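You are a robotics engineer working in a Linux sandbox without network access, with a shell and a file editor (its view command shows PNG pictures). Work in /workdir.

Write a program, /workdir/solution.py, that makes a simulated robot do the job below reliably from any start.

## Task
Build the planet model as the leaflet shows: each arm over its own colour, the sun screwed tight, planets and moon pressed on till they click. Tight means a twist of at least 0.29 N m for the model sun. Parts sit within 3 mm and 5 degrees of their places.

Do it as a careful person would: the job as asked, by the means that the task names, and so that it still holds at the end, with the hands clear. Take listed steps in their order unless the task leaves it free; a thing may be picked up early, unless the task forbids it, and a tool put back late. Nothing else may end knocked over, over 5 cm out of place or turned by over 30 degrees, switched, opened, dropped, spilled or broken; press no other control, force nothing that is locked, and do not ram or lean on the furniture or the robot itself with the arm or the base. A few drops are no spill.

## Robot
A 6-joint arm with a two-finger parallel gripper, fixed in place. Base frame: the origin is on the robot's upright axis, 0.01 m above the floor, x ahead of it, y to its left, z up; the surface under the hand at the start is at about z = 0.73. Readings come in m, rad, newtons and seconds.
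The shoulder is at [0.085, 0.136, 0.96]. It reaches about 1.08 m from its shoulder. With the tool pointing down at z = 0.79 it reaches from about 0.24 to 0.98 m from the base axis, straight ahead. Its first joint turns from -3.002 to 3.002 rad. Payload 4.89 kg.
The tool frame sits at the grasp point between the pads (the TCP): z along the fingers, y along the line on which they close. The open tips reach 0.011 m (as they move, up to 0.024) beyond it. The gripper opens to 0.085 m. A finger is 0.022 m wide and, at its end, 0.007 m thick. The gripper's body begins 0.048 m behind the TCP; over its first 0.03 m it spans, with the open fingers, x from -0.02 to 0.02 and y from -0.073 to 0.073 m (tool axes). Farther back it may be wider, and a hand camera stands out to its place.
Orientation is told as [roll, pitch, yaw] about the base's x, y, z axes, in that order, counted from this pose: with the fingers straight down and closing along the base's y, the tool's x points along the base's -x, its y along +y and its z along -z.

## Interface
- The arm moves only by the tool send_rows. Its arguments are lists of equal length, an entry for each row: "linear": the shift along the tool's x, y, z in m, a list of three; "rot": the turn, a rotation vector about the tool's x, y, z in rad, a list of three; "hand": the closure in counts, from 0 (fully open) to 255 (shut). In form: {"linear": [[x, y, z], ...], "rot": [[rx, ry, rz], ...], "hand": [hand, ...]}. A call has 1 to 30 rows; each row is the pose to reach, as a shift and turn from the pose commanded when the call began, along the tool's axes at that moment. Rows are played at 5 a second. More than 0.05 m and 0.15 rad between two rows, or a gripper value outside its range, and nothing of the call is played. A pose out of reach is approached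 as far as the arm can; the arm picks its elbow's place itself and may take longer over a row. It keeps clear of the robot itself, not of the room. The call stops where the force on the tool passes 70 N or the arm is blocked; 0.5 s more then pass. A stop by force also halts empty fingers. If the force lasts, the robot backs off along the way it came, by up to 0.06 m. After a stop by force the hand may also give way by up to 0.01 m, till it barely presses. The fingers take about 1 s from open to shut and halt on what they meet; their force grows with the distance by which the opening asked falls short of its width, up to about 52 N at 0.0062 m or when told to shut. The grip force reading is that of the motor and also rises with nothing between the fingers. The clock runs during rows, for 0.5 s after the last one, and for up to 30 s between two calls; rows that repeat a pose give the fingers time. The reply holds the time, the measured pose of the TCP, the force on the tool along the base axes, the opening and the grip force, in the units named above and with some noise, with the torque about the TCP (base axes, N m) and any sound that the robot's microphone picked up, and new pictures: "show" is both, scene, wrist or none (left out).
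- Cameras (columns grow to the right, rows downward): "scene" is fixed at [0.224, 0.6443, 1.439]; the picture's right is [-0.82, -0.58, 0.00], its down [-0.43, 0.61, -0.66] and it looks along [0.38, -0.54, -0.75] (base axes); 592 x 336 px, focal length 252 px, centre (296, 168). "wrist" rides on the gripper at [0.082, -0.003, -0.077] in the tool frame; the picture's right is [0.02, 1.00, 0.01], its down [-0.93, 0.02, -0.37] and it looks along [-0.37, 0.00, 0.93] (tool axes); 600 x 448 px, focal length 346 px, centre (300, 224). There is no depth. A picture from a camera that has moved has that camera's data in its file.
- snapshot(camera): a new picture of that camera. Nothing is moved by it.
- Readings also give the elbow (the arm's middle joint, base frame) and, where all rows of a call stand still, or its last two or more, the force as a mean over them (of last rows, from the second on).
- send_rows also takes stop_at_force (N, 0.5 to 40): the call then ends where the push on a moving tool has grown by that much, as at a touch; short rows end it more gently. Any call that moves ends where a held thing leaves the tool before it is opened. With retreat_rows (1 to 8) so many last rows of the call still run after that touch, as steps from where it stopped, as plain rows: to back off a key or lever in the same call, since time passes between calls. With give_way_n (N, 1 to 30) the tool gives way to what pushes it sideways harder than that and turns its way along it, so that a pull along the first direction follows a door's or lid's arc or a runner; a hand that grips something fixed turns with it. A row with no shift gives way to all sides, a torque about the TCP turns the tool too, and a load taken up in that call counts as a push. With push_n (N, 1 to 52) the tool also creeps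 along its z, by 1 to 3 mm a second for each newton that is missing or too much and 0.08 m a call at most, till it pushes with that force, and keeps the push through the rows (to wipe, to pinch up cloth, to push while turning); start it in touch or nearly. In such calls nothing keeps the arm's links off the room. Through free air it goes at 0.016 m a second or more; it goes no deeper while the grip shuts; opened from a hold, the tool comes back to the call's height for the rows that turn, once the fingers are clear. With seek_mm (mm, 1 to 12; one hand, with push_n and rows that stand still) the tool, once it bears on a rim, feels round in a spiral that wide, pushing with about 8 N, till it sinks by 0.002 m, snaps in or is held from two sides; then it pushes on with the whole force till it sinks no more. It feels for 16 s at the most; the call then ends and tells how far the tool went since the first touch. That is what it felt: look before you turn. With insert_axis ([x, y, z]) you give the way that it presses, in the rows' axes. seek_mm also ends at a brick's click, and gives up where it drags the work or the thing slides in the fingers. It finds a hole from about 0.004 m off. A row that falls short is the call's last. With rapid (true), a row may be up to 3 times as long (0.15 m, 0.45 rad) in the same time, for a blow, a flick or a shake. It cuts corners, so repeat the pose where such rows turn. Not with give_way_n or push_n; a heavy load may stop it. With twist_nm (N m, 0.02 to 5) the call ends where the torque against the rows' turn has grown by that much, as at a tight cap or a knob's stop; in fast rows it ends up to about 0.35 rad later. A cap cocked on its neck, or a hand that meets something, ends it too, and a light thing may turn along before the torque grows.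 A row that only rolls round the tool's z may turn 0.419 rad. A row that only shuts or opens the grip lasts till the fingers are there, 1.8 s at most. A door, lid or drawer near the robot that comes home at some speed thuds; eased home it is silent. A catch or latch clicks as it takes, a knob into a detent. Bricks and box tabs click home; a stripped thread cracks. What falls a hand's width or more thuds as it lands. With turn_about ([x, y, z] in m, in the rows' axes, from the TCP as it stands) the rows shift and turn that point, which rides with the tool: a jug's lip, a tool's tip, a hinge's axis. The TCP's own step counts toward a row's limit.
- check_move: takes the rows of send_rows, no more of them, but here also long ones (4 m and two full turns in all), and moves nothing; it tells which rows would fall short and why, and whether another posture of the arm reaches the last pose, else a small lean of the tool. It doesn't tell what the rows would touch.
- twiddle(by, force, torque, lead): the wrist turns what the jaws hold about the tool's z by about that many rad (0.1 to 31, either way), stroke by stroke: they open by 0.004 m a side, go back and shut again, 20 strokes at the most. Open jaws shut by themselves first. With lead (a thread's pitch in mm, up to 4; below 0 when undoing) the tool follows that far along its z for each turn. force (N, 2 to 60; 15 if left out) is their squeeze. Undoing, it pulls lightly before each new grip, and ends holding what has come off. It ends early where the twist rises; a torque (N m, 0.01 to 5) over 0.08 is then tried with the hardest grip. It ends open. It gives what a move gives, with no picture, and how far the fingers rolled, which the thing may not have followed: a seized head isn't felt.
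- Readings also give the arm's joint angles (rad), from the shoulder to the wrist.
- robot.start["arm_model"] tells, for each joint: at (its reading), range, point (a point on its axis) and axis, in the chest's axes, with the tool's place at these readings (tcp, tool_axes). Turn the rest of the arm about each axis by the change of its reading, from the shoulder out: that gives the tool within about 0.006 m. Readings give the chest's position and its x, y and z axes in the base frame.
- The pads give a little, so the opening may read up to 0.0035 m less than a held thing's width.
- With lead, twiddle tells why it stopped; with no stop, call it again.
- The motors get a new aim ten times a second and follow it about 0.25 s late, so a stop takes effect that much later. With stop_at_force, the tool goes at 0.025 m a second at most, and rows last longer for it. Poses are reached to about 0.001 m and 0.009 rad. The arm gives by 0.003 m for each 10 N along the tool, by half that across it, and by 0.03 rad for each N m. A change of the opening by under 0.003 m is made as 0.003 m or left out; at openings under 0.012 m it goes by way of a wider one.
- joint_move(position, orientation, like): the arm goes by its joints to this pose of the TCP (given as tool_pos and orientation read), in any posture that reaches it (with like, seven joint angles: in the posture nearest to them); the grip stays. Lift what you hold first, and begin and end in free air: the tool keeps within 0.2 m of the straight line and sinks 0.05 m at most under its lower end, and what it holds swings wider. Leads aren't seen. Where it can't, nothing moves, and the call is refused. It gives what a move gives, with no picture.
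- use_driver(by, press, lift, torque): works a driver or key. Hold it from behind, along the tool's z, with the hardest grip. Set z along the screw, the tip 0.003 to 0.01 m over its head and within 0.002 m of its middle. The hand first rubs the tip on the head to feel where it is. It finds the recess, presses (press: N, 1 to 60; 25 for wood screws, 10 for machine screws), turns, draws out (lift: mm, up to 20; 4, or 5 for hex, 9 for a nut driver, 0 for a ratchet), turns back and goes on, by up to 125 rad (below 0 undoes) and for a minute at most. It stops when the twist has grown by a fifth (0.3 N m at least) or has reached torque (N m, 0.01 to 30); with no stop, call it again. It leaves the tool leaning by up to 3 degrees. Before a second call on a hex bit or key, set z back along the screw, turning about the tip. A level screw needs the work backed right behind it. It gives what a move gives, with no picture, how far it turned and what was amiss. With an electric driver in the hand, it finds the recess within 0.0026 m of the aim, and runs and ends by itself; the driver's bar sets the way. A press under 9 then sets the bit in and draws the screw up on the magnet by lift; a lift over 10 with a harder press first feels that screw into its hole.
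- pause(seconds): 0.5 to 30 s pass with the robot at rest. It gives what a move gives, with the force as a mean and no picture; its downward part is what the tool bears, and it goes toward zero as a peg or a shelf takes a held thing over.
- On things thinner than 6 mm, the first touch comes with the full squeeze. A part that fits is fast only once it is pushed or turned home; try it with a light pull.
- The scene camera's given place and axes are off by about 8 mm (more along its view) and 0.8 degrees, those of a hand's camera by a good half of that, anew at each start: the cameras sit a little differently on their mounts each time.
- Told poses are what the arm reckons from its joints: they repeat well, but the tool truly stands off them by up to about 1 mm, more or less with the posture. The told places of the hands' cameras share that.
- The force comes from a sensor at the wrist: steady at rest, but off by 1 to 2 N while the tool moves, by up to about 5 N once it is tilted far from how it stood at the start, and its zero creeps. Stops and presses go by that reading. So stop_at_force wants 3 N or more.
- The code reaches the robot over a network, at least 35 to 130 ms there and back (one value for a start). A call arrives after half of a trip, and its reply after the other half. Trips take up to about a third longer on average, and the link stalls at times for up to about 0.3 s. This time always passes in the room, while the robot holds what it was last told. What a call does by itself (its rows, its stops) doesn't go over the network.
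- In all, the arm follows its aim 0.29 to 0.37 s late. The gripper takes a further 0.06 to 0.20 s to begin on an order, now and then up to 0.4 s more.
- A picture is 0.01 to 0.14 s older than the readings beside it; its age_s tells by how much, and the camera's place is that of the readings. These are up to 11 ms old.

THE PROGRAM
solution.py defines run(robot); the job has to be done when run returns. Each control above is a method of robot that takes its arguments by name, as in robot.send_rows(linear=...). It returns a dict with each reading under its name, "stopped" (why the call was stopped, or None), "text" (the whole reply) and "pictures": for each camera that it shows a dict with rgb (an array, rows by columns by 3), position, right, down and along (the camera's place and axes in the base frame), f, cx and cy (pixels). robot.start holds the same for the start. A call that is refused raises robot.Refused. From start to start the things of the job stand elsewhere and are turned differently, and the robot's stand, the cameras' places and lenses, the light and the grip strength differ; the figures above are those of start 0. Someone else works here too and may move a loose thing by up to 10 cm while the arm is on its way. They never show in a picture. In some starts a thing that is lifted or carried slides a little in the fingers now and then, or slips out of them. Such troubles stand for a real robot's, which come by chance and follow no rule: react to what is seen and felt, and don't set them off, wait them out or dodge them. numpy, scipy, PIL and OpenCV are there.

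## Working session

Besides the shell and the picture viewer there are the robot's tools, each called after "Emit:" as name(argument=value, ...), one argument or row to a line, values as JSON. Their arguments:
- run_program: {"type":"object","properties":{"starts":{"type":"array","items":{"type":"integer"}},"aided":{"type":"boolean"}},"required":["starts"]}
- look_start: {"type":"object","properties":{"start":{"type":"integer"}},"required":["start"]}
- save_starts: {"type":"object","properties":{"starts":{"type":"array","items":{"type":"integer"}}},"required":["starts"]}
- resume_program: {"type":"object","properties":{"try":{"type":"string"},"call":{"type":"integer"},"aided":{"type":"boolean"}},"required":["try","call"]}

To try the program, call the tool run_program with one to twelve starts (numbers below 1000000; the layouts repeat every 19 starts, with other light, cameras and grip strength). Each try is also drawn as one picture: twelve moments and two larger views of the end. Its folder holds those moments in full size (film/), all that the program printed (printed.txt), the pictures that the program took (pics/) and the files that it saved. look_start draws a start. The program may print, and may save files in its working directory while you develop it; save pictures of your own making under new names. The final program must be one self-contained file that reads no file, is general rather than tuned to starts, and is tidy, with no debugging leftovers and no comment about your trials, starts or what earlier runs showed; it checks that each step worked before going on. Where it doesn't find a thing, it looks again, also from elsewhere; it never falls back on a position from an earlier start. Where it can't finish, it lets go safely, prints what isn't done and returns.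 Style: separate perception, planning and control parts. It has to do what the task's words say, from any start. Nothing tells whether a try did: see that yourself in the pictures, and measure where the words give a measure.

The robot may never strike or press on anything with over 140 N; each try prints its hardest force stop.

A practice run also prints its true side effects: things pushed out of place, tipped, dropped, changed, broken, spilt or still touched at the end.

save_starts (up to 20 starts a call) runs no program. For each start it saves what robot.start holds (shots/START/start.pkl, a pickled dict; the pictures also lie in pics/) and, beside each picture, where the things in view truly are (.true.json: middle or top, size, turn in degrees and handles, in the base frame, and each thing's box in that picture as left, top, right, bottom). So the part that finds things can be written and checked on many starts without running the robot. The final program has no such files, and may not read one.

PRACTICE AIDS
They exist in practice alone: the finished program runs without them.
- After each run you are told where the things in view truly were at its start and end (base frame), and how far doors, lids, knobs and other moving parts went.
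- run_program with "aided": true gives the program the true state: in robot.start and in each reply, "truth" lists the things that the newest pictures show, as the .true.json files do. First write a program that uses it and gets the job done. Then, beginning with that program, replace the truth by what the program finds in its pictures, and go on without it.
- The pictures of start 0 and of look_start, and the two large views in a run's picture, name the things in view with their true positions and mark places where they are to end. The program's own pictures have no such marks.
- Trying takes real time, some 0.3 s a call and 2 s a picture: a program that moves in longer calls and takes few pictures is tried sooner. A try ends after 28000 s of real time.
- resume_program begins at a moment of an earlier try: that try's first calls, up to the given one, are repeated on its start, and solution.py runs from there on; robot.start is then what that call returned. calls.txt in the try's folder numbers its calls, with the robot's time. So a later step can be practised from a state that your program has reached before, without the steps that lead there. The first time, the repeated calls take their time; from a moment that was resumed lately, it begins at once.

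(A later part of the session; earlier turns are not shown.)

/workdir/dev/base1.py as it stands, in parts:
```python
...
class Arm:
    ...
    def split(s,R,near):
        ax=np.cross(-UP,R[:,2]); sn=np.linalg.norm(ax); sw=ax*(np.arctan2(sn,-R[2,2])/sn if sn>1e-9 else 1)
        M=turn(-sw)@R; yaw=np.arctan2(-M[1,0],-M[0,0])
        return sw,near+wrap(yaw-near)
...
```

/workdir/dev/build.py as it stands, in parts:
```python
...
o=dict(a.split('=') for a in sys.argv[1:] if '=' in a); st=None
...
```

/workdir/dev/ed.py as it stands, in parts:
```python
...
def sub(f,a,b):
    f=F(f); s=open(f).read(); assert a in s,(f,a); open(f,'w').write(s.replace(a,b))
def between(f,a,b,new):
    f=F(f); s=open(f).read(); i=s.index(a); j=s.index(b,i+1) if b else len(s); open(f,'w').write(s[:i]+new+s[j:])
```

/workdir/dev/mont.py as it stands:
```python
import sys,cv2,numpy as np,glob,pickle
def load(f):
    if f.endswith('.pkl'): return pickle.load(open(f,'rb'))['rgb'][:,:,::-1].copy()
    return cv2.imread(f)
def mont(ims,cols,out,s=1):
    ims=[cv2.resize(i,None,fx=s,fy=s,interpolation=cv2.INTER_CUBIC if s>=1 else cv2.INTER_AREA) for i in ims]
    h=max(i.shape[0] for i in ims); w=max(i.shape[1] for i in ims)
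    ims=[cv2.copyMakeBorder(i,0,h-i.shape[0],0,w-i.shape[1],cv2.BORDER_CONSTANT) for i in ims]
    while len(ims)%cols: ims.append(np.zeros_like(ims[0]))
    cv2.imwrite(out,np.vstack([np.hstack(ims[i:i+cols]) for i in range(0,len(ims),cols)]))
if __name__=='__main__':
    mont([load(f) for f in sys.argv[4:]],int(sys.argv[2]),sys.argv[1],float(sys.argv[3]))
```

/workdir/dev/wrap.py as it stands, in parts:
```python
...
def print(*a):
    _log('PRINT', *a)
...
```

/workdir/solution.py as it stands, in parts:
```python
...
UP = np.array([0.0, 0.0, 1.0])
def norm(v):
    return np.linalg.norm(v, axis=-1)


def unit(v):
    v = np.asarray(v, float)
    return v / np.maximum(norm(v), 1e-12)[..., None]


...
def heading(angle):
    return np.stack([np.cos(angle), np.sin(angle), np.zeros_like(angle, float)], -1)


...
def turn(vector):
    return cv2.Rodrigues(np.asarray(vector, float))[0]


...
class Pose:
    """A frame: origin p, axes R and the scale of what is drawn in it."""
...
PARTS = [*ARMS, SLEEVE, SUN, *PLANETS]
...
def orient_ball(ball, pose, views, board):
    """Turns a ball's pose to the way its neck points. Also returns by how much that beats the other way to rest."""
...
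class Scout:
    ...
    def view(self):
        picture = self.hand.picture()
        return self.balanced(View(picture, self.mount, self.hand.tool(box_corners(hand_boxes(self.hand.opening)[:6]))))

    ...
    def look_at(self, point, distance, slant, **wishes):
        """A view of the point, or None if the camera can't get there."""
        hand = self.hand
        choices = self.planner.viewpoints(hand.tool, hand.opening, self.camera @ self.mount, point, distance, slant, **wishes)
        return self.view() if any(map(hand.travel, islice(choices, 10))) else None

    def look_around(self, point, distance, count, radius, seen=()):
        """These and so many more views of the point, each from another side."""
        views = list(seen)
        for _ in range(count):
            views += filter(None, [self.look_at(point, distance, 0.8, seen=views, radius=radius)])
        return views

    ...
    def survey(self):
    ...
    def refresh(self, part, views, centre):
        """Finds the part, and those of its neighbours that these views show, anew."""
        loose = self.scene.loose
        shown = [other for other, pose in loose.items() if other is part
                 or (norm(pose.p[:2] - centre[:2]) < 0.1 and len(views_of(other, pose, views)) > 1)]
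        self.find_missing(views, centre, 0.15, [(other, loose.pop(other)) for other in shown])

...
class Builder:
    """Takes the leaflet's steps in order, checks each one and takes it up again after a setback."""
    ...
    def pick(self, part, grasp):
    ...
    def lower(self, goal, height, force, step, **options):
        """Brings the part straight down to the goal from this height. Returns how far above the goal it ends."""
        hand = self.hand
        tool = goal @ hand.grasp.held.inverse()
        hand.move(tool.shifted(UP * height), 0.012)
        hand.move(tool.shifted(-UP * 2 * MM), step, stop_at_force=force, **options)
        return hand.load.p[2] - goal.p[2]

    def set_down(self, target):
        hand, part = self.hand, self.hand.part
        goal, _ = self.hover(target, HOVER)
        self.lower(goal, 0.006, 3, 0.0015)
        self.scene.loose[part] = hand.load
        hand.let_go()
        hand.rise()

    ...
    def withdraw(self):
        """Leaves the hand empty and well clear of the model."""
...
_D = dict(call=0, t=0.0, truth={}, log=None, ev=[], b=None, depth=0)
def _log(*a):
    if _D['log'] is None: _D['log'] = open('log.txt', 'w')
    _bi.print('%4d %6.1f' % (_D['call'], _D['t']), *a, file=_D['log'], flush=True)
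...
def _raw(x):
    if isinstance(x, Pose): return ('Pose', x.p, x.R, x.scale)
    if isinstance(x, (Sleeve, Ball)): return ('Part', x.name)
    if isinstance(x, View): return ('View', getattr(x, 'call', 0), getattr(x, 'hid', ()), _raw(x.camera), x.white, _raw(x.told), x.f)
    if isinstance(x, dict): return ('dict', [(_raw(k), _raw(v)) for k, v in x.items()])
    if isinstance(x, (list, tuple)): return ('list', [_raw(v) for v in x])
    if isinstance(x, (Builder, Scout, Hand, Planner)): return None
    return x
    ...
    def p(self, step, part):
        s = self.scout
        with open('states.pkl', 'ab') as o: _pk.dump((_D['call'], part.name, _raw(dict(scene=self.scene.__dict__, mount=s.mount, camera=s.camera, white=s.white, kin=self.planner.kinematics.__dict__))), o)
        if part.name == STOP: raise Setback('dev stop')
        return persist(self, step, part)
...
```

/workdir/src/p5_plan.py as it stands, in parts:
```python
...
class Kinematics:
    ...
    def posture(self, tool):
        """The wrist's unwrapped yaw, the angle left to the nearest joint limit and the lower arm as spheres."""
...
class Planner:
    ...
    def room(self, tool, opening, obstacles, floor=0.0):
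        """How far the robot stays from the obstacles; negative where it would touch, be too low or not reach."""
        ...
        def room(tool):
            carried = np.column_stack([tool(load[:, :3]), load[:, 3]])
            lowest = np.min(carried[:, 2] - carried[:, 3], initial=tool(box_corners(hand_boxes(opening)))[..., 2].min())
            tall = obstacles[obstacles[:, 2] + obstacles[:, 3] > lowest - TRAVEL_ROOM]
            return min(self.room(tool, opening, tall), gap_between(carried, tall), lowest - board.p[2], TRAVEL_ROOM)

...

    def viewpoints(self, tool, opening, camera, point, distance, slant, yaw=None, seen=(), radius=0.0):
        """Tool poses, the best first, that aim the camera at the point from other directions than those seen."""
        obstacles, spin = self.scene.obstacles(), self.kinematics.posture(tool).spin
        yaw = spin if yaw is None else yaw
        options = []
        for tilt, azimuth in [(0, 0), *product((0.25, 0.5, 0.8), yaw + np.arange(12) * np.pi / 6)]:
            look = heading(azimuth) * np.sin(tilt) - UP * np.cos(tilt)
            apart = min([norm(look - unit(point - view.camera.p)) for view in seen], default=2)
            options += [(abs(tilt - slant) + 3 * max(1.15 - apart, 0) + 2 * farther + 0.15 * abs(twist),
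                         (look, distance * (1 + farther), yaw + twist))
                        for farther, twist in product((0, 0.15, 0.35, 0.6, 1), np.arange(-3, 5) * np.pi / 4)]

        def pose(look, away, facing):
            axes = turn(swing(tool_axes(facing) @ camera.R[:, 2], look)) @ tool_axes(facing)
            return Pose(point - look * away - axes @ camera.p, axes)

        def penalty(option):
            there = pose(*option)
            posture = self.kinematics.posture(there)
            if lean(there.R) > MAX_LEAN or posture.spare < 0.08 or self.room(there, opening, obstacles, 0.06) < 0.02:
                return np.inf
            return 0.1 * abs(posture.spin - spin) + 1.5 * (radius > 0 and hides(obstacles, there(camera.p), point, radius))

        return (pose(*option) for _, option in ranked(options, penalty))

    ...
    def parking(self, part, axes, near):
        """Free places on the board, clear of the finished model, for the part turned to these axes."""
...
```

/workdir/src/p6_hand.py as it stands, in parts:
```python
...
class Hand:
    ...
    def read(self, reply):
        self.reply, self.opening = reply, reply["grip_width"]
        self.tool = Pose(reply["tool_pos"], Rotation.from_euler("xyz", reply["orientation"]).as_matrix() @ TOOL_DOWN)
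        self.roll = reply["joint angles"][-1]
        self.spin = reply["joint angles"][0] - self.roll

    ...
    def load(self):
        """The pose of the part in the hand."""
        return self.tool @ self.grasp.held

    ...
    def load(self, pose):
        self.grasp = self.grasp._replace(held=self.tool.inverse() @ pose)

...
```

```bash
cd /workdir; cat src/p7*.py; cat dev/lib.py dev/wrap.py dev/t_ori.py dev/lg.sh dev/build.py
```

```text
# ======================================================================================================================
# The job
# ======================================================================================================================

ATTEMPTS = 6
TIGHT, TIGHTENING = 0.29, 0.39
THREAD_PITCH = 1.0 * MM
WRIST_SWING = 2.9
ARM_GIVE = 0.3 * MM
FEELING_OFFSETS = np.vstack([np.zeros(3), circle(np.zeros(3), 0.9 * MM, 6)[:, :3], circle(np.zeros(3), 1.8 * MM, 10)[:, :3]])


class Builder:
    """Takes the leaflet's steps in order, checks each one and takes it up again after a setback."""

    def __init__(self, robot):
        self.scene = Scene()
        self.planner = Planner(self.scene, Kinematics(robot.start))
        self.hand = Hand(robot, self.planner)
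        self.scout = Scout(self.hand, robot.start)

    def build(self):
        self.scout.survey()
        for part in PARTS:
            self.make_room()
            if not self.persist(self.install, part) and part not in PLANETS:
                return

    def persist(self, step, part):
        """Takes a step until it works. Returns whether it did."""
        for _ in range(ATTEMPTS):
            try:
                self.free_hand()
                step(part)
                return True
            except Setback as setback:
                print(f"{part.name}: {setback}")
        return False

    def make_room(self):
        for part in PARTS:
            if part in self.scene.loose and self.planner.in_the_way(part):
                self.persist(self.clear_away, part)

    def clear_away(self, part):
        self.scout.inspect(part)
        self.rehouse(part)

    def install(self, part):
        self.fetch(part)
        if part is SUN:
            self.screw_on()
        elif part in PLANETS:
            self.press_on(part)
        else:
            self.slide_on(part)
        self.scene.built.append(part)
        if not self.scout.sees_mounted(part):
            self.scene.built.remove(part)
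            raise Setback("it doesn't show in its place")

    def fetch(self, part):
        """Picks the part up in a way that fits the model, first standing it upright or moving it if need be."""
        for _ in range(6):
            pose = self.scout.inspect(part)
            if isinstance(part, Sleeve) or pose.tilt < 0.1:
                grasp = self.planner.grasp(part, self.planner.mounting(part), self.hand.spin, straight=part is SUN)
                if grasp:
                    return self.pick(part, grasp)
            self.rehouse(part)
        raise Setback("it can't be stood where the hand can take it")

    def rehouse(self, part):
        """Moves the part to a free place or, if the fingers can't get at it, a part that lies next to it."""
        loose = self.scene.loose
        gaps = {other: gap_between(body_at(part, loose[part]), body_at(other, pose)) for other, pose in loose.items()}
        for other in sorted((other for other in gaps if gaps[other] < 0.025), key=gaps.get):
            plan = self.planner.rehousing(other, self.hand.spin)
            if plan:
                self.pick(other, plan[0])
                return self.set_down(plan[1])
        raise Setback("the hand can't get at it")

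    def pick(self, part, grasp):
        hand, loose = self.hand, self.scene.loose
        hand.grasp = grasp
        self.go(backed_off(loose[part] @ grasp.held.inverse(), HOVER), grasp.opening)
        pose = confirm(part, loose[part], self.scout.view())
        if pose is None:
            raise Setback("it has been moved")
        loose[part], tool = pose, pose @ grasp.held.inverse()
        hand.move(tool, 0.005, stop_at_force=5)
        if norm(hand.tool.p - tool.p) > 2.5 * MM:
            hand.rise()
            raise Setback("the fingers met something on the way down")
        hand.set_fingers(0)
        if not hand.spans(part):
            hand.let_go()
            hand.rise()
            raise Setback("the fingers didn't close on it")
        hand.part, hand.load = part, loose.pop(part).shifted(-hand.tool.R[:, 1] * hand.tool.local(pose(UP * part.face))[1])
        self.scout.see_load(carried=False)
        hand.rise()

    def go(self, tool, opening=None):
        if opening:
            self.hand.set_fingers(opening)
        if not self.hand.travel(tool):
            raise Setback("there is no clear way")

    def hover(self, target, height):
        """Carries the part to this height over the target and sees how it sits. Returns the goal and the view."""
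        hand = self.hand
        for _, goal in islice(self.planner.placings(hand.part, hand.grasp, target, hand.spin), 5):
            if hand.travel(goal.shifted(UP * height) @ hand.grasp.held.inverse()):
                return goal, self.scout.see_load(carried=True)
        raise Setback("there is no clear way to its place")

    def lower(self, goal, height, force, step, **options):
        """Brings the part straight down to the goal from this height. Returns how far above the goal it ends."""
        hand = self.hand
        tool = goal @ hand.grasp.held.inverse()
        hand.move(tool.shifted(UP * height), 0.012)
        hand.move(tool.shifted(-UP * 2 * MM), step, stop_at_force=force, **options)
        return hand.load.p[2] - goal.p[2]

    def set_down(self, target):
        hand, part = self.hand, self.hand.part
        goal, _ = self.hover(target, HOVER)
        self.lower(goal, 0.006, 3, 0.0015)
        self.scene.loose[part] = hand.load
        hand.let_go()
        hand.rise()

    def free_hand(self):
        """After a setback, sets down what is still in the hand and checks that the stand is where it was."""
        hand = self.hand
        if hand.part:
            self.set_down(self.planner.parking(hand.part, turn(UP * hand.load.yaw), hand.tool.p))
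            self.scout.refind_stand()

    def slide_on(self, part):
        """Threads an arm or the sleeve on to the post."""
        hand, scene = self.hand, self.scene
        target, stand = self.planner.mounting(part), scene.stand
        post = stand(UP * POST_TOP)[2] - target.goals[0][1].p[2]
        goal, view = self.hover(target, post + 0.022)
        if not self.scout.follow_stand(view):
            raise Setback("the stand has been moved")
        short = self.lower(scene.stand @ stand.inverse() @ goal, post + 0.004, 20, 0.005, give_way_n=2)
        if short > 3 * MM:
            hand.rise(post + 0.022 - short)
            raise Setback("it doesn't go down the post")
        hand.let_go()
        hand.rise(post + 0.022)

    def feel_for_hole(self, goal, peg):
        """Lowers a ball's hole over a peg of this length, feeling round where it comes down on its rim."""
        for offset in FEELING_OFFSETS:
            if self.lower(goal.shifted(offset), peg + 2.5 * MM, 4, 0.001) < peg - 2 * MM:
                return
        self.hand.rise()
        raise Setback("its hole doesn't find the pin")

    def press_on(self, planet):
        hand, scene = self.hand, self.scene
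        arm, pin = ARMS[PLANETS[planet][0]], PLANETS[planet][1]
        goal, view = self.hover(self.planner.mounting(planet), HOVER)
        self.scout.follow_stand(view)
        top = measure_pin(arm, pin, scene.seat(arm), view)
        if top is None:
            raise Setback("its pin isn't where it was")
        goal = Pose(top + UP * planet.foot * goal.scale, goal.R, goal.scale)
        self.feel_for_hole(goal, PIN_TOP - RISER_TOP)
        for force in (6, 9, 12, 16, 22, 30, 40):
            if "snap" in hand.reply["text"]:
                break
            depth = hand.load.p[2] - goal.p[2] + 1.5 * MM + ARM_GIVE * force
            hand.move(hand.tool.shifted(-UP * depth), 0.001, stop_at_force=force)
        else:
            hand.rise()
            raise Setback("it doesn't click")
        hand.let_go()
        hand.rise()

    def screw_on(self):
        hand, scene = self.hand, self.scene
        goal, view = self.hover(self.planner.mounting(SUN), HOVER)
        if not self.scout.follow_stand(view):
            raise Setback("the stand has been moved")
        hand.twist(-WRIST_SWING - hand.roll, 0.41)
        seat = scene.seat(SUN)
        self.feel_for_hole(Pose(seat.p, hand.load.R, seat.scale), scene.stand(UP * (POST_TOP + SUN.foot))[2] - seat.p[2])
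        for _ in range(12):
            stroke = WRIST_SWING - hand.roll
            if hand.twist(stroke, 0.2, THREAD_PITCH * stroke / (2 * np.pi), twist_nm=0.08):
                break
            self.regrip(-WRIST_SWING)
        twist = self.tighten()
        hand.let_go()
        hand.rise()
        if twist < TIGHT:
            print(f"The sun isn't tight: the twist reached {twist:.2f} N m.")

    def regrip(self, roll):
        """Takes a new grip with the wrist at this roll. Returns the torque reading of the free hand."""
        hand = self.hand
        hand.let_go()
        hand.twist(roll - hand.roll, 0.41)
        rest = hand.reply["ft_torque"][2]
        hand.set_fingers(0)
        return rest

    def tighten(self):
        """Twists in small steps, bearing down so that the stand doesn't turn along. Returns the twist reached."""
        hand, most = self.hand, 0.0
        for push in (6, 2, 12):
            rest = self.regrip(-1.0)
            twists = [0.0] * 3
            while len(twists) < 20 and twists[-1] < TIGHTENING and (len(twists) < 7 or twists[-1] > twists[-4] + 0.02):
                hand.twist(0.05, 0.03, push_n=push)
                twists.append(hand.reply["ft_torque"][2] - rest)
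            most = max(most, *twists)
            if most > TIGHT + 0.05:
                break
        return most

    def withdraw(self):
        """Leaves the hand empty and well clear of the model."""
        hand = self.hand
        try:
            self.free_hand()
        except Setback:
            hand.move(hand.tool.shifted(UP * (self.scene.board.p[2] - hand.tool.p[2])), 0.005, stop_at_force=4)
            hand.let_go()
        hand.travel(Pose(0.55 * heading(bearing(hand.tool.p)) + UP * (BOARD_LEVEL + 0.33), tool_axes(hand.spin)))


def run(robot):
    builder = Builder(robot)
    for stage in (builder.build, builder.withdraw):
        try:
            stage()
        except (Setback, robot.Refused) as trouble:
            print(f"Stopped: {trouble}")
    missing = [part.name for part in PARTS if part not in builder.scene.built]
    print(f"Not fitted: {', '.join(missing)}." if missing else "The model is built.")
import pickle,glob,json,time,sys,os
for f in sorted(glob.glob('/workdir/src/p*.py')): exec(compile(open(f).read(),f,'exec'))
np.set_printoptions(precision=4,suppress=True,linewidth=200)
from mont import mont
def loadv(f,mount=Pose([0,0,0])):
    c=pickle.load(open(f,'rb'))
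    v=View(c,mount,Pose(c['p'],c['R'])(box_corners(hand_boxes(c['w'])[:6]))); v.c=c; v.file=f
    return v
def truth(run):
    T={}
    for f in sorted(glob.glob(run+'/v*.pkl'))[::-1]:
        for t in pickle.load(open(f,'rb'))['truth'] or []:
            if 'size' in t: T[(t['name'],t['size'][0])]=t
    return list(T.values())
def tget(T,n): return ([t for t in T if n in t['name']]+[None])[0]
def calib(run):
    V=[loadv(f) for f in sorted(glob.glob(run+'/*_cal.pkl'))]
    t=tget(V[0].c['truth'],'stand')
    g=Pose([*t['centre'][:2],.745]); S=[]
    for v in V:
        s=sight_stand(v,g); S.append(s); g=s or g
    ok=[i for i,s in enumerate(S) if s]
    st,mount,ag=calibrate([V[i] for i in ok],[S[i] for i in ok])
    return [V[i] for i in ok],st,mount,ag
def u8(im): return (np.nan_to_num(im)[...,::-1].clip(0,1)*255).astype('u1')
def data():
    for run,d in pickle.load(open('/workdir/tmp/data.pkl','rb')).items():
        yield run,Pose(**d['st']),Pose(**d['m']),Pose(**d['b']),d['T']
def facing(v,c,half,n):
    d=unit(c-v.camera.p); r=unit(np.cross(d,UP)); dn=np.cross(d,r)
    g=np.linspace(-half,half,n); X,Y=np.meshgrid(g,g)
    uv=v.project(c+X[...,None]*r+Y[...,None]*dn).astype('f4')
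    return cv2.remap(v.c['rgb'][:,:,::-1].copy(),uv,None,cv2.INTER_CUBIC)
def label(im,s,y=12): cv2.putText(im,s,(2,y),0,.4,(255,0,255),1); return im
def true_poses(T,scale):
    out={}
    for t in T:
        n=t['name'].split()[-1]; c=np.array(t['centre'])
        if n=='arm':
            k=min(ARMS,key=lambda a:abs((a.pins[0,0]+.0192)*scale-t['size'][0])); y=np.radians(t['yaw'])
            p=c-heading(y)*((k.pins[0,0]+.0192)/2-.0144)*scale+(heading(y+np.pi/2)*.012*scale if len(k.pins)>1 else 0)-UP*.0141*scale
            P=Pose(p,turn(UP*y),scale)
        else:
            k=[k for k in PARTS if k.name.lower()==n]
            if not k: continue
            k=k[0]
            P=Pose(c-UP*.00875*scale if n=='sleeve' else c+UP*(-.0007 if n=='sun' else .001)*np.cos(np.radians(t['tilt'])),turn(UP*np.radians(t['yaw'])),scale)
        P.t=t; out[k]=P
    return out
import warnings; warnings.simplefilter('ignore')
def views(run,pat,m,b):
    V=[loadv(f,m) for f in sorted(glob.glob(run+'/'+pat))]; w=np.ones(3,'f4')*.7
    for v in V:
        x=board_white(v,b); v.white=w=w if x is None else x
    return V
def draw(im,v,k,P,col=(255,0,255),z=1):
    for u in v.project(P(k.outline(P.local(v.camera.p))[:,:3])):
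        if np.abs(u).max()<2000: cv2.circle(im,tuple(np.round((u+.5)*z-.5).astype(int).tolist()),0 if z==1 else 1,col,-1)
    return im
def part(n): return [p for p in PARTS if p.name==n][0]
_VC={}; _PF={}
def picfile(run,call):
    if run not in _PF:
        calls=[int(l.split()[0]) for l in open(run+'/log.txt') if "'show'" in l]
        files=sorted(glob.glob(run+'/pics/*_wrist.png'),key=lambda f:int(os.path.basename(f).split('_')[0]))
        _PF[run]=dict(zip(calls,files[max(len(files)-len(calls),1):]))
    return _PF[run][call]
def pic(run,call,hid=(),cam=None,white=None,told=None,f=None):
    key=(run,call)
    if key not in _VC:
        if len(_VC)>150: _VC.clear()
        rgb=cv2.imread(picfile(run,call))[:,:,::-1].copy(); T=Pose(*told[1:])
        c=dict(rgb=rgb,f=f,cx=rgb.shape[1]/2,cy=rgb.shape[0]/2,position=T.p,right=T.R[:,0],down=T.R[:,1],along=T.R[:,2])
        v=View(c,T.inverse()@Pose(*cam[1:]),hid); v.c=c; v.call=call; _VC[key]=v
    v=_VC[key]; v.camera=Pose(*cam[1:]); v.white=white
    return v
def cook(x,run):
    if not isinstance(x,tuple): return x
    if x[0]=='Pose': return Pose(*x[1:])
    if x[0]=='Part': return part(x[1])
    if x[0]=='View': return pic(run,*x[1:])
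    if x[0]=='dict': return {cook(k,run):cook(v,run) for k,v in x[1]}
    return [cook(v,run) for v in x[1]]
def events(run,*names,call=None,who=None):
    f=open(run+'/events.pkl','rb')
    while True:
        try: n,c,a,r,T=pickle.load(f)
        except EOFError: return
        if n in names and call in (None,c) and (who is None or any(isinstance(x,tuple) and x[0]=='Part' and x[1] in who for x in a[1])): yield n,c,cook(a,run),cook(r,run),T
def R(p): return sorted(glob.glob('/workdir/runs/'+p),key=lambda r:(r.split('_start')[0],int(r.split('start')[1])))
def tru(T,k,s=1):
    for (n,size),(c,t) in T.items():
        n=n.split()[-1]
        if n==k.name.lower() or (n=='arm' and isinstance(k,Arm) and abs((k.pins[0,0]+.0192)*s-size)<.005): return t
def crop(v,p,half=50,z=3,marks=()):
    im=cv2.resize(v.c['rgb'][:,:,::-1],None,fx=z,fy=z,interpolation=cv2.INTER_CUBIC)
    for (k,P),col in zip(marks,[(255,0,255),(0,255,0),(0,0,255)]*9):
        if P is not None: draw(im,v,k,P,col,z)
    u=np.clip(v.project(p),0,v.image.shape[1::-1]).astype(int); h=half*z
    return cv2.copyMakeBorder(im,h,h,h,h,0)[u[1]*z:u[1]*z+2*h,u[0]*z:u[0]*z+2*h].copy()
def state(run,call):
    f=open(run+'/states.pkl','rb'); best=None
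    while True:
        try: x=pickle.load(f)
        except EOFError: break
        if x[0]<=call: best=x
    st=cook(best[2],run); sc=Scene(); sc.__dict__.update(st['scene']); kin=Kinematics.__new__(Kinematics); kin.__dict__.update(st['kin'])
    return sc,Planner(sc,kin)
def fp(x): return x and '<%.1f %.1f %.1f y%.1f t%.1f>' % (*x.p * 1000, np.degrees(x.yaw), np.degrees(x.tilt))


# ---- dev recorder ----
import pickle as _pk, time as _time, traceback as _tb, builtins as _bi, base64 as _b64
np.set_printoptions(precision=4, suppress=True, linewidth=250)
_D = dict(call=0, t=0.0, truth={}, log=None, ev=[], b=None, depth=0)
def _log(*a):
    if _D['log'] is None: _D['log'] = open('log.txt', 'w')
    _bi.print('%4d %6.1f' % (_D['call'], _D['t']), *a, file=_D['log'], flush=True)
def print(*a):
    _log('PRINT', *a)
def _fmt(x):
    if isinstance(x, Pose): return '<%.1f %.1f %.1f y%.1f t%.1f>' % (*x.p * 1000, np.degrees(x.yaw), np.degrees(x.tilt))
    if isinstance(x, (Sleeve, Ball)): return x.name
    if isinstance(x, View): return 'v%d' % getattr(x, 'call', 0)
    if isinstance(x, Target): return 'T%d' % len(x.goals)
    if isinstance(x, (float, np.floating)): return '%.4g' % x
    if isinstance(x, np.ndarray): return str(x) if x.size < 5 else '[%d]' % len(x)
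    if isinstance(x, dict): return '{' + ', '.join(_fmt(k) + ':' + _fmt(v) for k, v in x.items()) + '}'
    if isinstance(x, (list, tuple)): return '(' + ' '.join(map(_fmt, x)) + ')'
    if isinstance(x, (Builder, Scout, Hand, Planner)): return ''
    return str(x)
def _raw(x):
    if isinstance(x, Pose): return ('Pose', x.p, x.R, x.scale)
    if isinstance(x, (Sleeve, Ball)): return ('Part', x.name)
    if isinstance(x, View): return ('View', getattr(x, 'call', 0), getattr(x, 'hid', ()), _raw(x.camera), x.white, _raw(x.told), x.f)
    if isinstance(x, dict): return ('dict', [(_raw(k), _raw(v)) for k, v in x.items()])
    if isinstance(x, (list, tuple)): return ('list', [_raw(v) for v in x])
    if isinstance(x, (Builder, Scout, Hand, Planner)): return None
    return x
def _cook(x, view=None):
    if not isinstance(x, tuple): return x
    if x[0] == 'Pose': return Pose(*x[1:])
    if x[0] == 'Part': return [p for p in PARTS if p.name == x[1]][0]
    if x[0] == 'View': return view(*x[1:])
    if x[0] == 'dict': return {_cook(k, view): _cook(v, view) for k, v in x[1]}
    return [_cook(v, view) for v in x[1]]
def _true(part):
    s = _D['b'].scene.stand.scale if _D['b'].scene.stand else 1
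    for (n, size), (c, t) in _D['truth'].items():
        n = n.split()[-1]
        if part == n or (part != 'stand' and (n == part.name.lower() or (n == 'arm' and isinstance(part, Arm) and abs((part.pins[0, 0] + .0192) * s - size) < .005))):
            return 'TRUE@%d %s y%s t%s z%s' % (c, t['centre'], t['yaw'], t['tilt'], t['foot_top_z'])
    return ''
def _spy(owner, name, keep=False, pre=False, extra=None):
    f = owner[name] if isinstance(owner, dict) else getattr(owner, name)
    def g(*a, **k):
        if pre: _log('>', name, _fmt(a))
        t0 = _time.process_time(); r = f(*a, **k); dt = _time.process_time() - t0
        if not pre: _log(name, _fmt(a), '->', _fmt(r), '%.1fs' % dt if dt > 1 else '', extra(a, r) if extra else '')
        if keep:
            with open('events.pkl', 'ab') as o: _pk.dump((name, _D['call'], _raw(a), _raw(r), dict(_D['truth'])), o)
        return r
    owner.__setitem__(name, g) if isinstance(owner, dict) else setattr(owner, name, g)
_part_truth = lambda a, r: _true([x for x in a if isinstance(x, (Sleeve, Ball))][0])
def _setup():
    G = globals()
    for n in ('confirm', 'measure_held', 'measure_pin', 'shows_mounted', 'orient_ball'): _spy(G, n, True, extra=_part_truth)
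    for n in ('track_stand', 'calibrate'): _spy(G, n, True, extra=lambda a, r: _true('stand'))
    for n in ('locate', 'refine_board', 'find_leaflet', 'read_sectors', 'sight_stand'): _spy(G, n, True)
    _spy(Scout, 'inspect', extra=_part_truth); _spy(Scout, 'refresh', True); _spy(Scout, 'identify', True, extra=lambda a, r: '%.2f' % measure(a[1], a[0].scene.loose[a[1]], a[2], a[0].scene.board)[1] if a[1] in a[0].scene.loose else 'gone')
    for n in ('install', 'rehouse', 'pick', 'set_down', 'clear_away'): _spy(Builder, n, pre=True)
    _spy(Builder, 'tighten')
    _spy(Builder, 'lower', extra=lambda a, r: 'end' + _fmt(a[0].hand.load)); _spy(Planner, 'grasp'); _spy(Planner, 'route')
    vi = View.__init__
    def v(self, picture, mount=HERE, hidden=()):
        vi(self, picture, mount, hidden); self.call = _D['call']; self.hid = hidden
    View.__init__ = v
    persist = Builder.persist
    def p(self, step, part):
        s = self.scout
        with open('states.pkl', 'ab') as o: _pk.dump((_D['call'], part.name, _raw(dict(scene=self.scene.__dict__, mount=s.mount, camera=s.camera, white=s.white, kin=self.planner.kinematics.__dict__))), o)
        if part.name == STOP: raise Setback('dev stop')
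        return persist(self, step, part)
    Builder.persist = p
class _Robot:
    def __init__(s, r): s.r = r; s.start = r.start; s.Refused = r.Refused
    def send_rows(s, **k):
        if _D['call'] > 1300: raise SystemError('too long')
        r = s.r.send_rows(**k); _D['call'] += 1; _D['t'] = r['time']
        if k.get('show'):
            for t in r.get('truth') or []:
                if 'size' in t: _D['truth'][(t['name'], t['size'][0])] = (_D['call'], t)
        opts = {a: b for a, b in k.items() if a not in ('linear', 'rot', 'hand')}
        more = [l[:150] for l in r['text'].split('\n') if not l.startswith(('time', 'tool_pos', 'orient', 'wrist_f', 'ft_t', 'grip_w', 'finger_f', 'joint', 'elbow', 'chest', 'mean f', 'truth'))]
        _log('    .', len(k['hand']), k['hand'][0], opts or '', r['tool_pos'], r['orientation'], 'F', r['wrist_force'], 'T', r['ft_torque'][2], 'w', r['grip_width'], (r['stopped'] or '')[:70], more or '')
        return r
_run = run
def run(robot):
    _setup()
    init = Builder.__init__
    def i(self, r):
        _D['b'] = self
        if not STATE: return init(self, r)
        _D['call'], _, st = _pk.loads(_b64.b64decode(STATE)); st = _cook(st)
        self.scene = Scene(); self.scene.__dict__.update(st['scene']); kin = Kinematics.__new__(Kinematics); kin.__dict__.update(st['kin'])
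        r.start = dict(r.start); r.start['pictures'] = {c: robot.snapshot(camera=c)['pictures'][c] for c in ('scene', 'wrist')}; _D['call'] += 2
        Kinematics.__init__ = lambda k, s: k.__dict__.update(st['kin'])
        init(self, r); self.scene.__dict__.update(st['scene']); self.scout.mount, self.scout.white = st['mount'], st['white']
        Scout.survey = lambda s: None
    Builder.__init__ = i
    try: _run(_Robot(robot))
    except Exception:
        _log(_tb.format_exc()); _bi.print(_tb.format_exc()[-120:])
from lib import *
ims=[]; who=sys.argv[2:] or None
for run in R(sys.argv[1]):
    last=None
    E=list(events(run,'orient_ball',who=who))
    for i,(n,c,(k,P,V,b),(Q,m),T) in enumerate(E):
        if i+1<len(E) and len(E[i+1][2][2])>3: continue
        t=tru(T,k); key=t and (tuple(t['centre']),t['tilt'])
        if key==last or not t: continue
        last=key
        print(run[-8:],c,k.name,fp(Q),'%.2f'%m,'true',t['centre'],t['yaw'],t['tilt'],'h=%.1f'%((Q.p[2]-b.p[2])*1000))
        for j in range(5):
            ims.append(label(facing(V[j],P.p,.017,140),'%s %d e%.0f t%d'%(run[-2:],V[j].call,np.degrees(np.arcsin(unit(V[j].camera.p-P.p)[2])),t['tilt'])) if j<len(V) else np.zeros((140,140,3),'u1'))
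mont(ims[:100],10,'/workdir/tmp/m.png')
#!/bin/bash
# lg.sh RUN FROM TO [width]
grep -v "route\|refresh (\|locate ((" /workdir/runs/$1/log.txt | awk -v a=$2 -v b=$3 '$1>=a && $1<=b' | sed 's/stopped in row \([0-9]*\): \(.\{28\}\)[^[]*\[.stopped[^,]*/STOP\1 \2 /; s/stop_at_force/saf/' | cut -c1-${4:-200}
"""build.py [final] | [stop=NAME] [resume=RUN:CALL]"""
import sys,glob,pickle,base64
s=''.join(open(f).read().rstrip('\n')+'\n\n\n' for f in sorted(glob.glob('/workdir/src/p*.py'))).rstrip('\n')+'\n'
o=dict(a.split('=') for a in sys.argv[1:] if '=' in a); st=None
if 'resume' in o:
    run,call=o['resume'].split(':'); f=open(f'/workdir/runs/{run}/states.pkl','rb')
    while True:
        x=pickle.load(f)
        if str(x[0])==call or x[1]==call: st=base64.b64encode(pickle.dumps(x)).decode(); print('resume',run,x[0],x[1]); break
if 'final' not in sys.argv: s+=f'STOP={o.get("stop")!r}\nSTATE={st!r}\n'+open('/workdir/dev/wrap.py').read()
open('/workdir/solution.py','w').write(s); compile(s,'s','exec'); print(s.count('\n'),'lines')
```

```bash
cd /workdir/dev; python t_ori.py '02[13]_*' moon; grep -h "moon" ../shots/*/pics/*wrist*.true.json | head -0; python - <<'E'
import json,glob
for f in sorted(glob.glob('/workdir/shots/*/pics/*scene*.true.json'))[:1]:
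    print(open(f).read()[:1500])
E
```

```text
1_start9 550 moon <934.6 130.8 741.2 y0.0 t0.0> 0.30 true [0.934, 0.131, 0.741] 20.0 0 h=-0.8
3_start0 399 moon <893.4 -157.2 737.4 y23.7 t64.9> 0.41 true [0.894, -0.158, 0.738] -172.0 0 h=-1.2
3_start0 419 moon <807.1 -69.9 746.1 y-26.7 t75.9> 0.41 true [0.808, -0.07, 0.747] -172.0 0 h=7.5
3_start0 438 moon <806.8 -69.6 745.9 y-26.1 t75.9> 0.63 true [0.807, -0.07, 0.747] -172.0 0 h=7.2
3_start0 457 moon <806.7 -70.8 746.0 y-22.7 t70.9> 0.60 true [0.807, -0.071, 0.747] -172.0 0 h=7.3
3_start0 477 moon <805.0 2.7 745.4 y-26.3 t73.4> 0.94 true [0.806, 0.002, 0.746] -180.0 67 h=6.7
3_start0 500 moon <852.1 -10.7 744.5 y-30.2 t70.9> 0.79 true [0.853, -0.011, 0.746] -120.0 67 h=5.9
3_start0 519 moon <807.1 0.8 745.4 y-11.0 t68.3> 0.80 true [0.808, 0.0, 0.746] -120.0 67 h=6.7
3_start0 538 moon <806.2 1.8 745.2 y180.0 t123.4> 1.22 true [0.807, 0.001, 0.746] -86.0 122 h=6.6
3_start3 429 moon <824.3 176.9 752.6 y0.7 t60.9> 0.45 true [0.824, 0.177, 0.753] 43.0 0 h=7.7
3_start3 448 moon <794.2 150.4 751.5 y-23.9 t65.2> 0.50 true [0.794, 0.15, 0.752] 18.0 68 h=6.6
3_start3 808 moon <794.1 147.0 752.1 y40.2 t79.7> 0.36 true [0.795, 0.147, 0.752] 38.0 68 h=7.2
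3_start4 521 moon <877.5 -363.0 755.9 y14.3 t62.6> 0.38 true [0.877, -0.362, 0.756] 26.0 0 h=7.5
3_start4 544 moon <785.6 -157.7 755.4 y2.4 t126.0> 1.20 true [0.785, -0.158, 0.756] 13.0 122 h=7.0
3_start4 621 moon <758.8 -183.8 755.6 y5.1 t60.9> 0.34 true [0.759, -0.184, 0.755] -43.0 68 h=7.2
3_start8 493 moon <790.5 -14.5 764.4 y17.2 t64.9> 0.56 true [0.791, -0.015, 0.765] 120.0 0 h=7.6
{"time_s": 0.0, "things": [{"name": "planet stand", "centre": [0.684, 0.265, 0.814], "size": [0.179, 0.179, 0.15], "yaw": -140.0, "tilt": 0, "foot_top_z": [0.739, 0.889], "box": [225, 143, 276, 194]}, {"name": "planet arm", "centre": [0.754, 0.571, 0.753], "size": [0.205, 0.029, 0.028], "yaw": 88.0, "tilt": 0, "foot_top_z": [0.739, 0.767], "box": [132, 202, 195, 254]}, {"name": "planet arm", "centre": [0.868, 0.542, 0.753], "size": [0.185, 0.029, 0.028], "yaw": -83.0, "tilt": 0, "foot_top_z": [0.739, 0.767], "box": [126, 179, 174, 225]}, {"name": "planet arm", "centre": [0.797, 0.581, 0.753], "size": [0.164, 0.029, 0.028], "yaw": 97.0, "tilt": 0, "foot_top_z": [0.739, 0.767], "box": [129, 200, 176, 245]}, {"name": "planet arm", "centre": [0.676, 0.568, 0.753], "size": [0.14, 0.029, 0.028], "yaw": 105.0, "tilt": 0, "foot_top_z": [0.739, 0.767], "box": [165, 218, 200, 263]}, {"name": "planet arm", "centre": [0.617, 0.588, 0.753], "size": [0.119, 0.029, 0.028], "yaw": 74.0, "tilt": 0, "foot_top_z": [0.739, 0.767], "box": [168, 241, 211, 271]}, {"name": "planet arm", "centre": [0.639, 0.046, 0.753], "size": [0.101, 0.053, 0.028], "yaw": -174.0, "tilt": 0, "foot_top_z": [0.739, 0.767], "box": [286, 135, 309, 153]}, {"name": "planet arm", "centre": [0.562, 0.674, 0.753], "size": [0.084, 0.029, 0.028], "yaw": 1.0, "tilt": 0, "foot_top_z": [0.739, 0.767], "box": [165, 283, 193, 309]}, {"name": "planet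 arm", "centre": [0.515, 0.206, 0.744], "size": [0.068, 0.029, 0.028], "yaw": 113.0,
```

View /workdir/tmp/m.png

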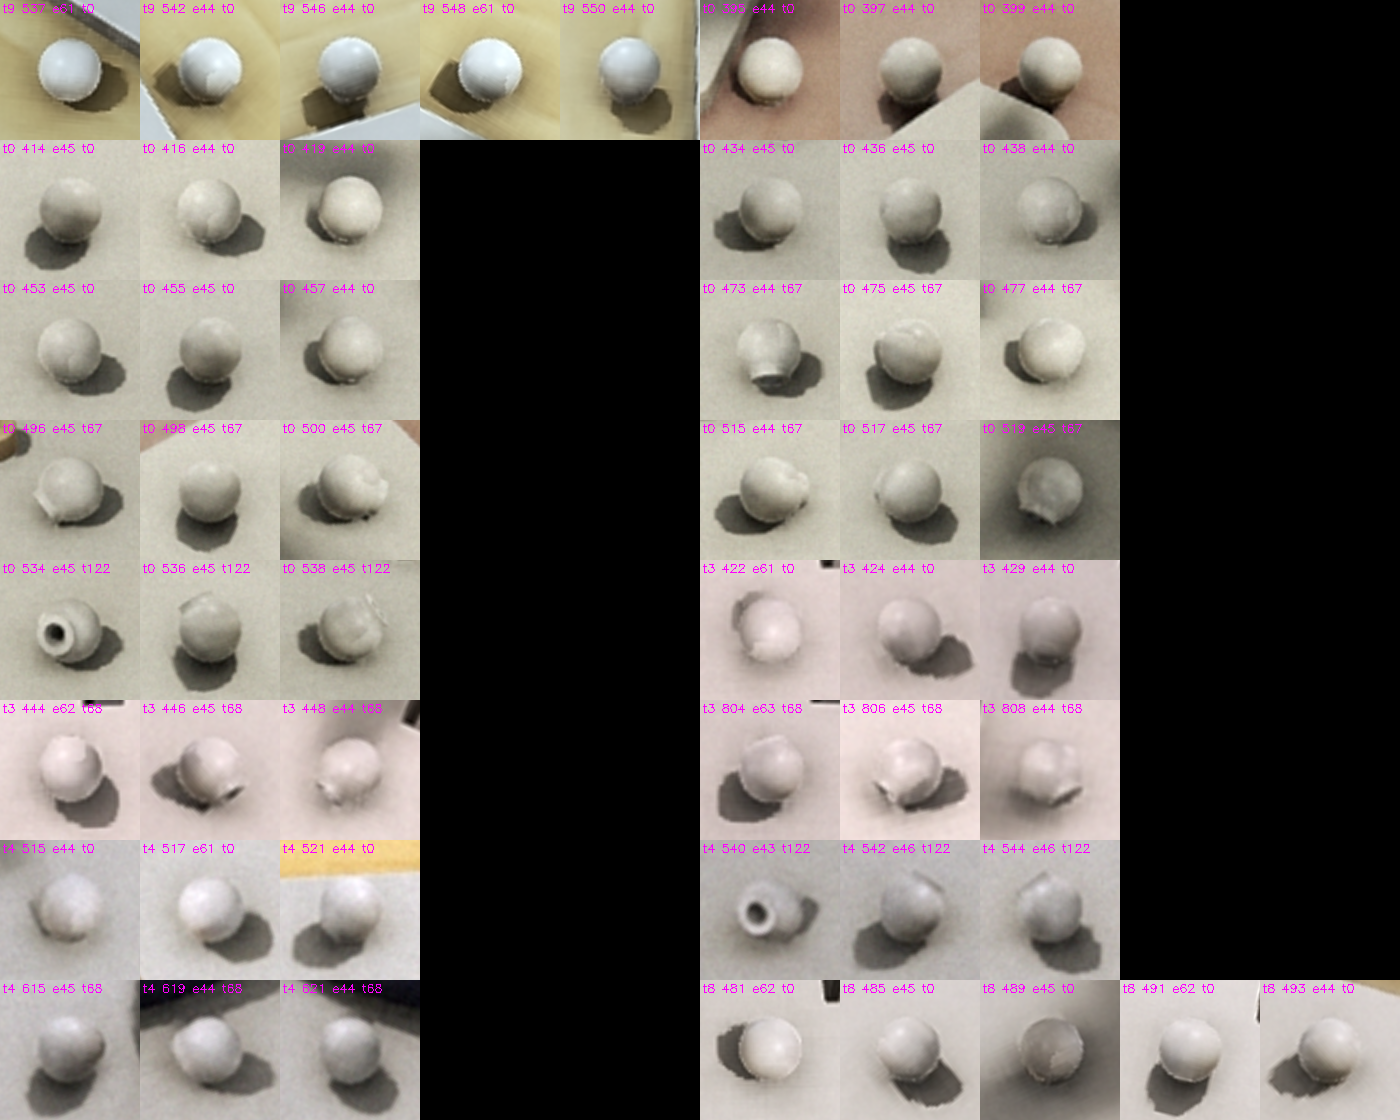

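```bash
cd /workdir/dev; python t_ori.py '02[0123]_*' sun Jupiter Uranus Neptune Mercury Venus Earth Mars | sed 's/<[^y]*y/</; s/true \[[^]]*\]/true/'; python - <<'E'
import json,glob,collections
S=collections.defaultdict(list)
for d in sorted(glob.glob('/workdir/shots/*')):
    seen={}
    for f in glob.glob(d+'/pics/*.true.json'):
        for t in json.load(open(f))['things']:
            if 'size' in t and 'arm' not in t['name']: seen[t['name']]=t
    for n,t in seen.items(): S[n].append((t['tilt'],t['size']))
for n,v in S.items(): print(n,len(v),sorted(t for t,_ in v if t>2),v[0][1])
E
```

```text
0_start5 43 Jupiter <0.0 t0.0> 0.72 true 132.0 0 h=19.6
0_start9 44 Jupiter <0.0 t0.0> 0.56 true -148.0 0 h=19.3
1_start9 44 Jupiter <0.0 t0.0> 0.48 true -148.0 0 h=19.1
1_start9 261 sun <0.0 t0.0> 0.65 true -121.0 0 h=21.1
1_start9 353 Jupiter <0.0 t0.0> 0.49 true -148.0 0 h=18.9
1_start9 479 Uranus <0.0 t0.0> 0.48 true -28.0 0 h=13.6
1_start9 500 Neptune <-12.5 t50.1> 1.31 true -65.0 50 h=12.0
1_start9 518 Neptune <0.0 t0.0> 0.89 true -73.0 0 h=13.4
1_start9 1950 Earth <0.0 t0.0> 0.89 true -75.0 0 h=3.2
1_start9 2009 Earth <0.0 t0.0> 0.47 true -15.0 0 h=14.3
1_start9 2066 Earth <0.0 t0.0> 0.90 true 13.0 0 h=11.9
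1_start9 2114 Mars <0.0 t0.0> 0.39 true -50.0 0 h=9.7
planet stand 39 [] [0.179, 0.179, 0.15]
brass sleeve 36 [] [0.023, 0.023, 0.018]
planet neptune 34 [50, 50, 50, 50, 90, 153, 154] [0.024, 0.024, 0.026]
planet uranus 39 [49, 49, 90, 90] [0.025, 0.025, 0.027]
planet saturn 39 [26, 26, 26, 43, 43, 43, 43, 43] [0.051, 0.051, 0.032]
planet jupiter 39 [] [0.035, 0.035, 0.038]
planet mars 31 [96] [0.018, 0.018, 0.019]
planet earth 27 [59, 59, 90, 90, 90] [0.021, 0.021, 0.023]
planet venus 21 [] [0.02, 0.02, 0.021]
model moon 2 [] [0.016, 0.016, 0.016]
model sun 3 [] [0.046, 0.046, 0.045]
planet mercury 3 [] [0.018, 0.018, 0.018]Traceback (most recent call last):
  File "/workdir/dev/t_ori.py", line 5, in <module>
    E=list(events(run,'orient_ball',who=who))
  File "/workdir/dev/lib.py", line 85, in events
    f=open(run+'/events.pkl','rb')
FileNotFoundError: [Errno 2] No such file or directory: '/workdir/runs/022_start9/events.pkl'
```

```bash
cd /workdir; cat dev/ed.py; cat > /tmp/e.py <<'E'
import sys; sys.path.insert(0,'/workdir/dev')
from ed import *
between(5,'    def viewpoints(','        def pose(look, away, facing):','''    def viewpoints(self, tool, opening, camera, point, distance, slant, yaw=None, seen=(), radius=0.0, side=None):
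        """Tool poses, the best first, that aim the camera at the point: from that side, or from others than those seen."""
        obstacles, spin = self.scene.obstacles(), self.kinematics.posture(tool).spin
        yaw = spin if yaw is None else yaw
        options = []
        for tilt, azimuth in [(0, 0), *product((0.25, 0.5, 0.8, 1.1), yaw + np.arange(12) * np.pi / 6)]:
            look = heading(azimuth) * np.sin(tilt) - UP * np.cos(tilt)
            apart = min([norm(look - unit(point - view.camera.p)) for view in seen], default=2)
            amiss = max(1.15 - apart, 0) if side is None else norm(look + side)
            options += [(abs(tilt - slant) + 3 * amiss + 2 * farther + 0.15 * abs(twist),
                         (look, distance * (1 + farther), yaw + twist))
                        for farther, twist in product((0, 0.15, 0.35, 0.6, 1), np.arange(-3, 5) * np.pi / 4)]

''')
sub(5,'self.room(there, opening, obstacles, 0.06) < 0.02','self.room(there, opening, obstacles, 0.045) < 0.02')
E
python /tmp/e.py; grep -n "def pose(look" -B3 src/p5_plan.py
cat > dev/x_balls.py <<'E'

def _build(self):
    self.scout.survey()
    rng = np.random.default_rng(int(self.scene.stand.p[0] * 1e5))
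    sc = self.scene
    def record(ball, way):
        for _ in range(2):
            c = sc.loose[ball].p
            views = self.scout.look_around(c, 0.17, 3, ball.radius)
            self.scout.refresh(ball, views, c)
            if ball not in sc.loose:
                t = [t for (n, s), (_, t) in _D['truth'].items() if n.split()[-1] == ball.name.lower()]
                _log('LOST')
                sc.loose[ball] = Pose(t[0]['centre'], scale=sc.stand.scale)
            if norm(sc.loose[ball].p - c) < 0.025: break
        c = sc.loose[ball].p
        a0 = rng.uniform(0, 6)
        for k in range(6):
            views += filter(None, [self.scout.look_at(c, 0.15, 1.1, radius=ball.radius, side=heading(a0 + k * np.pi / 3) * 0.89 + UP * 0.45)])
        with open('events.pkl', 'ab') as o: _pk.dump(('set', _D['call'], _raw((ball, sc.loose[ball], views, sc.board)), way, dict(_D['truth'])), o)
        sc.loose[ball] = orient_ball(ball, sc.loose[ball], views, sc.board)[0]
    for name, rounds in (('moon', 3), ('Mercury', 2), ('Venus', 1), ('Mars', 1), ('Earth', 0), ('Uranus', 0), ('Neptune', 0)):
        ball = [p for p in PARTS if p.name == name][0]
        try:
            if ball not in sc.loose:
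                _log('NOT FOUND', name)
                t = [t for (n, s), (_, t) in _D['truth'].items() if n.split()[-1] == ball.name.lower()]
                sc.loose[ball] = Pose(t[0]['centre'], scale=sc.stand.scale)
            record(ball, None)
            for k in range(rounds):
                pose = sc.loose[ball] = Pose(sc.loose[ball].p, scale=sc.stand.scale)
                for _ in range(4):
                    axes = turn(heading(rng.uniform(0, 6.3)) * rng.uniform(0.9, 1.3))
                    target = self.planner.parking(ball, axes, pose.p + heading(rng.uniform(0, 6.3)) * 0.1)
                    grasp = target.goals and self.planner.grasp(ball, target, self.hand.spin)
                    if grasp: break
                else: break
                self.pick(ball, grasp); self.set_down(target)
                record(ball, None)
        except Setback as e:
            _log('PRINT', name, e)
            if self.hand.part: self.withdraw()
Builder.build = _build
_confirm = confirm
def confirm(part, pose, view): return _confirm(part, pose, view) or (_log('NOCONFIRM') or pose)
E
cat >> dev/build.py <<'E'
if 'extra' in o: open('/workdir/solution.py','a').write(open('/workdir/dev/'+o['extra']).read())
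E
python dev/build.py extra=x_balls.py
```

```text
import glob
def F(n): return glob.glob(f'/workdir/src/p{n}*.py')[0] if isinstance(n,int) else n
def sub(f,a,b):
    f=F(f); s=open(f).read(); assert a in s,(f,a); open(f,'w').write(s.replace(a,b))
def between(f,a,b,new):
    f=F(f); s=open(f).read(); i=s.index(a); j=s.index(b,i+1) if b else len(s); open(f,'w').write(s[:i]+new+s[j:])
233-                         (look, distance * (1 + farther), yaw + twist))
234-                        for farther, twist in product((0, 0.15, 0.35, 0.6, 1), np.arange(-3, 5) * np.pi / 4)]
235-
236:        def pose(look, away, facing):
1756 lines
```

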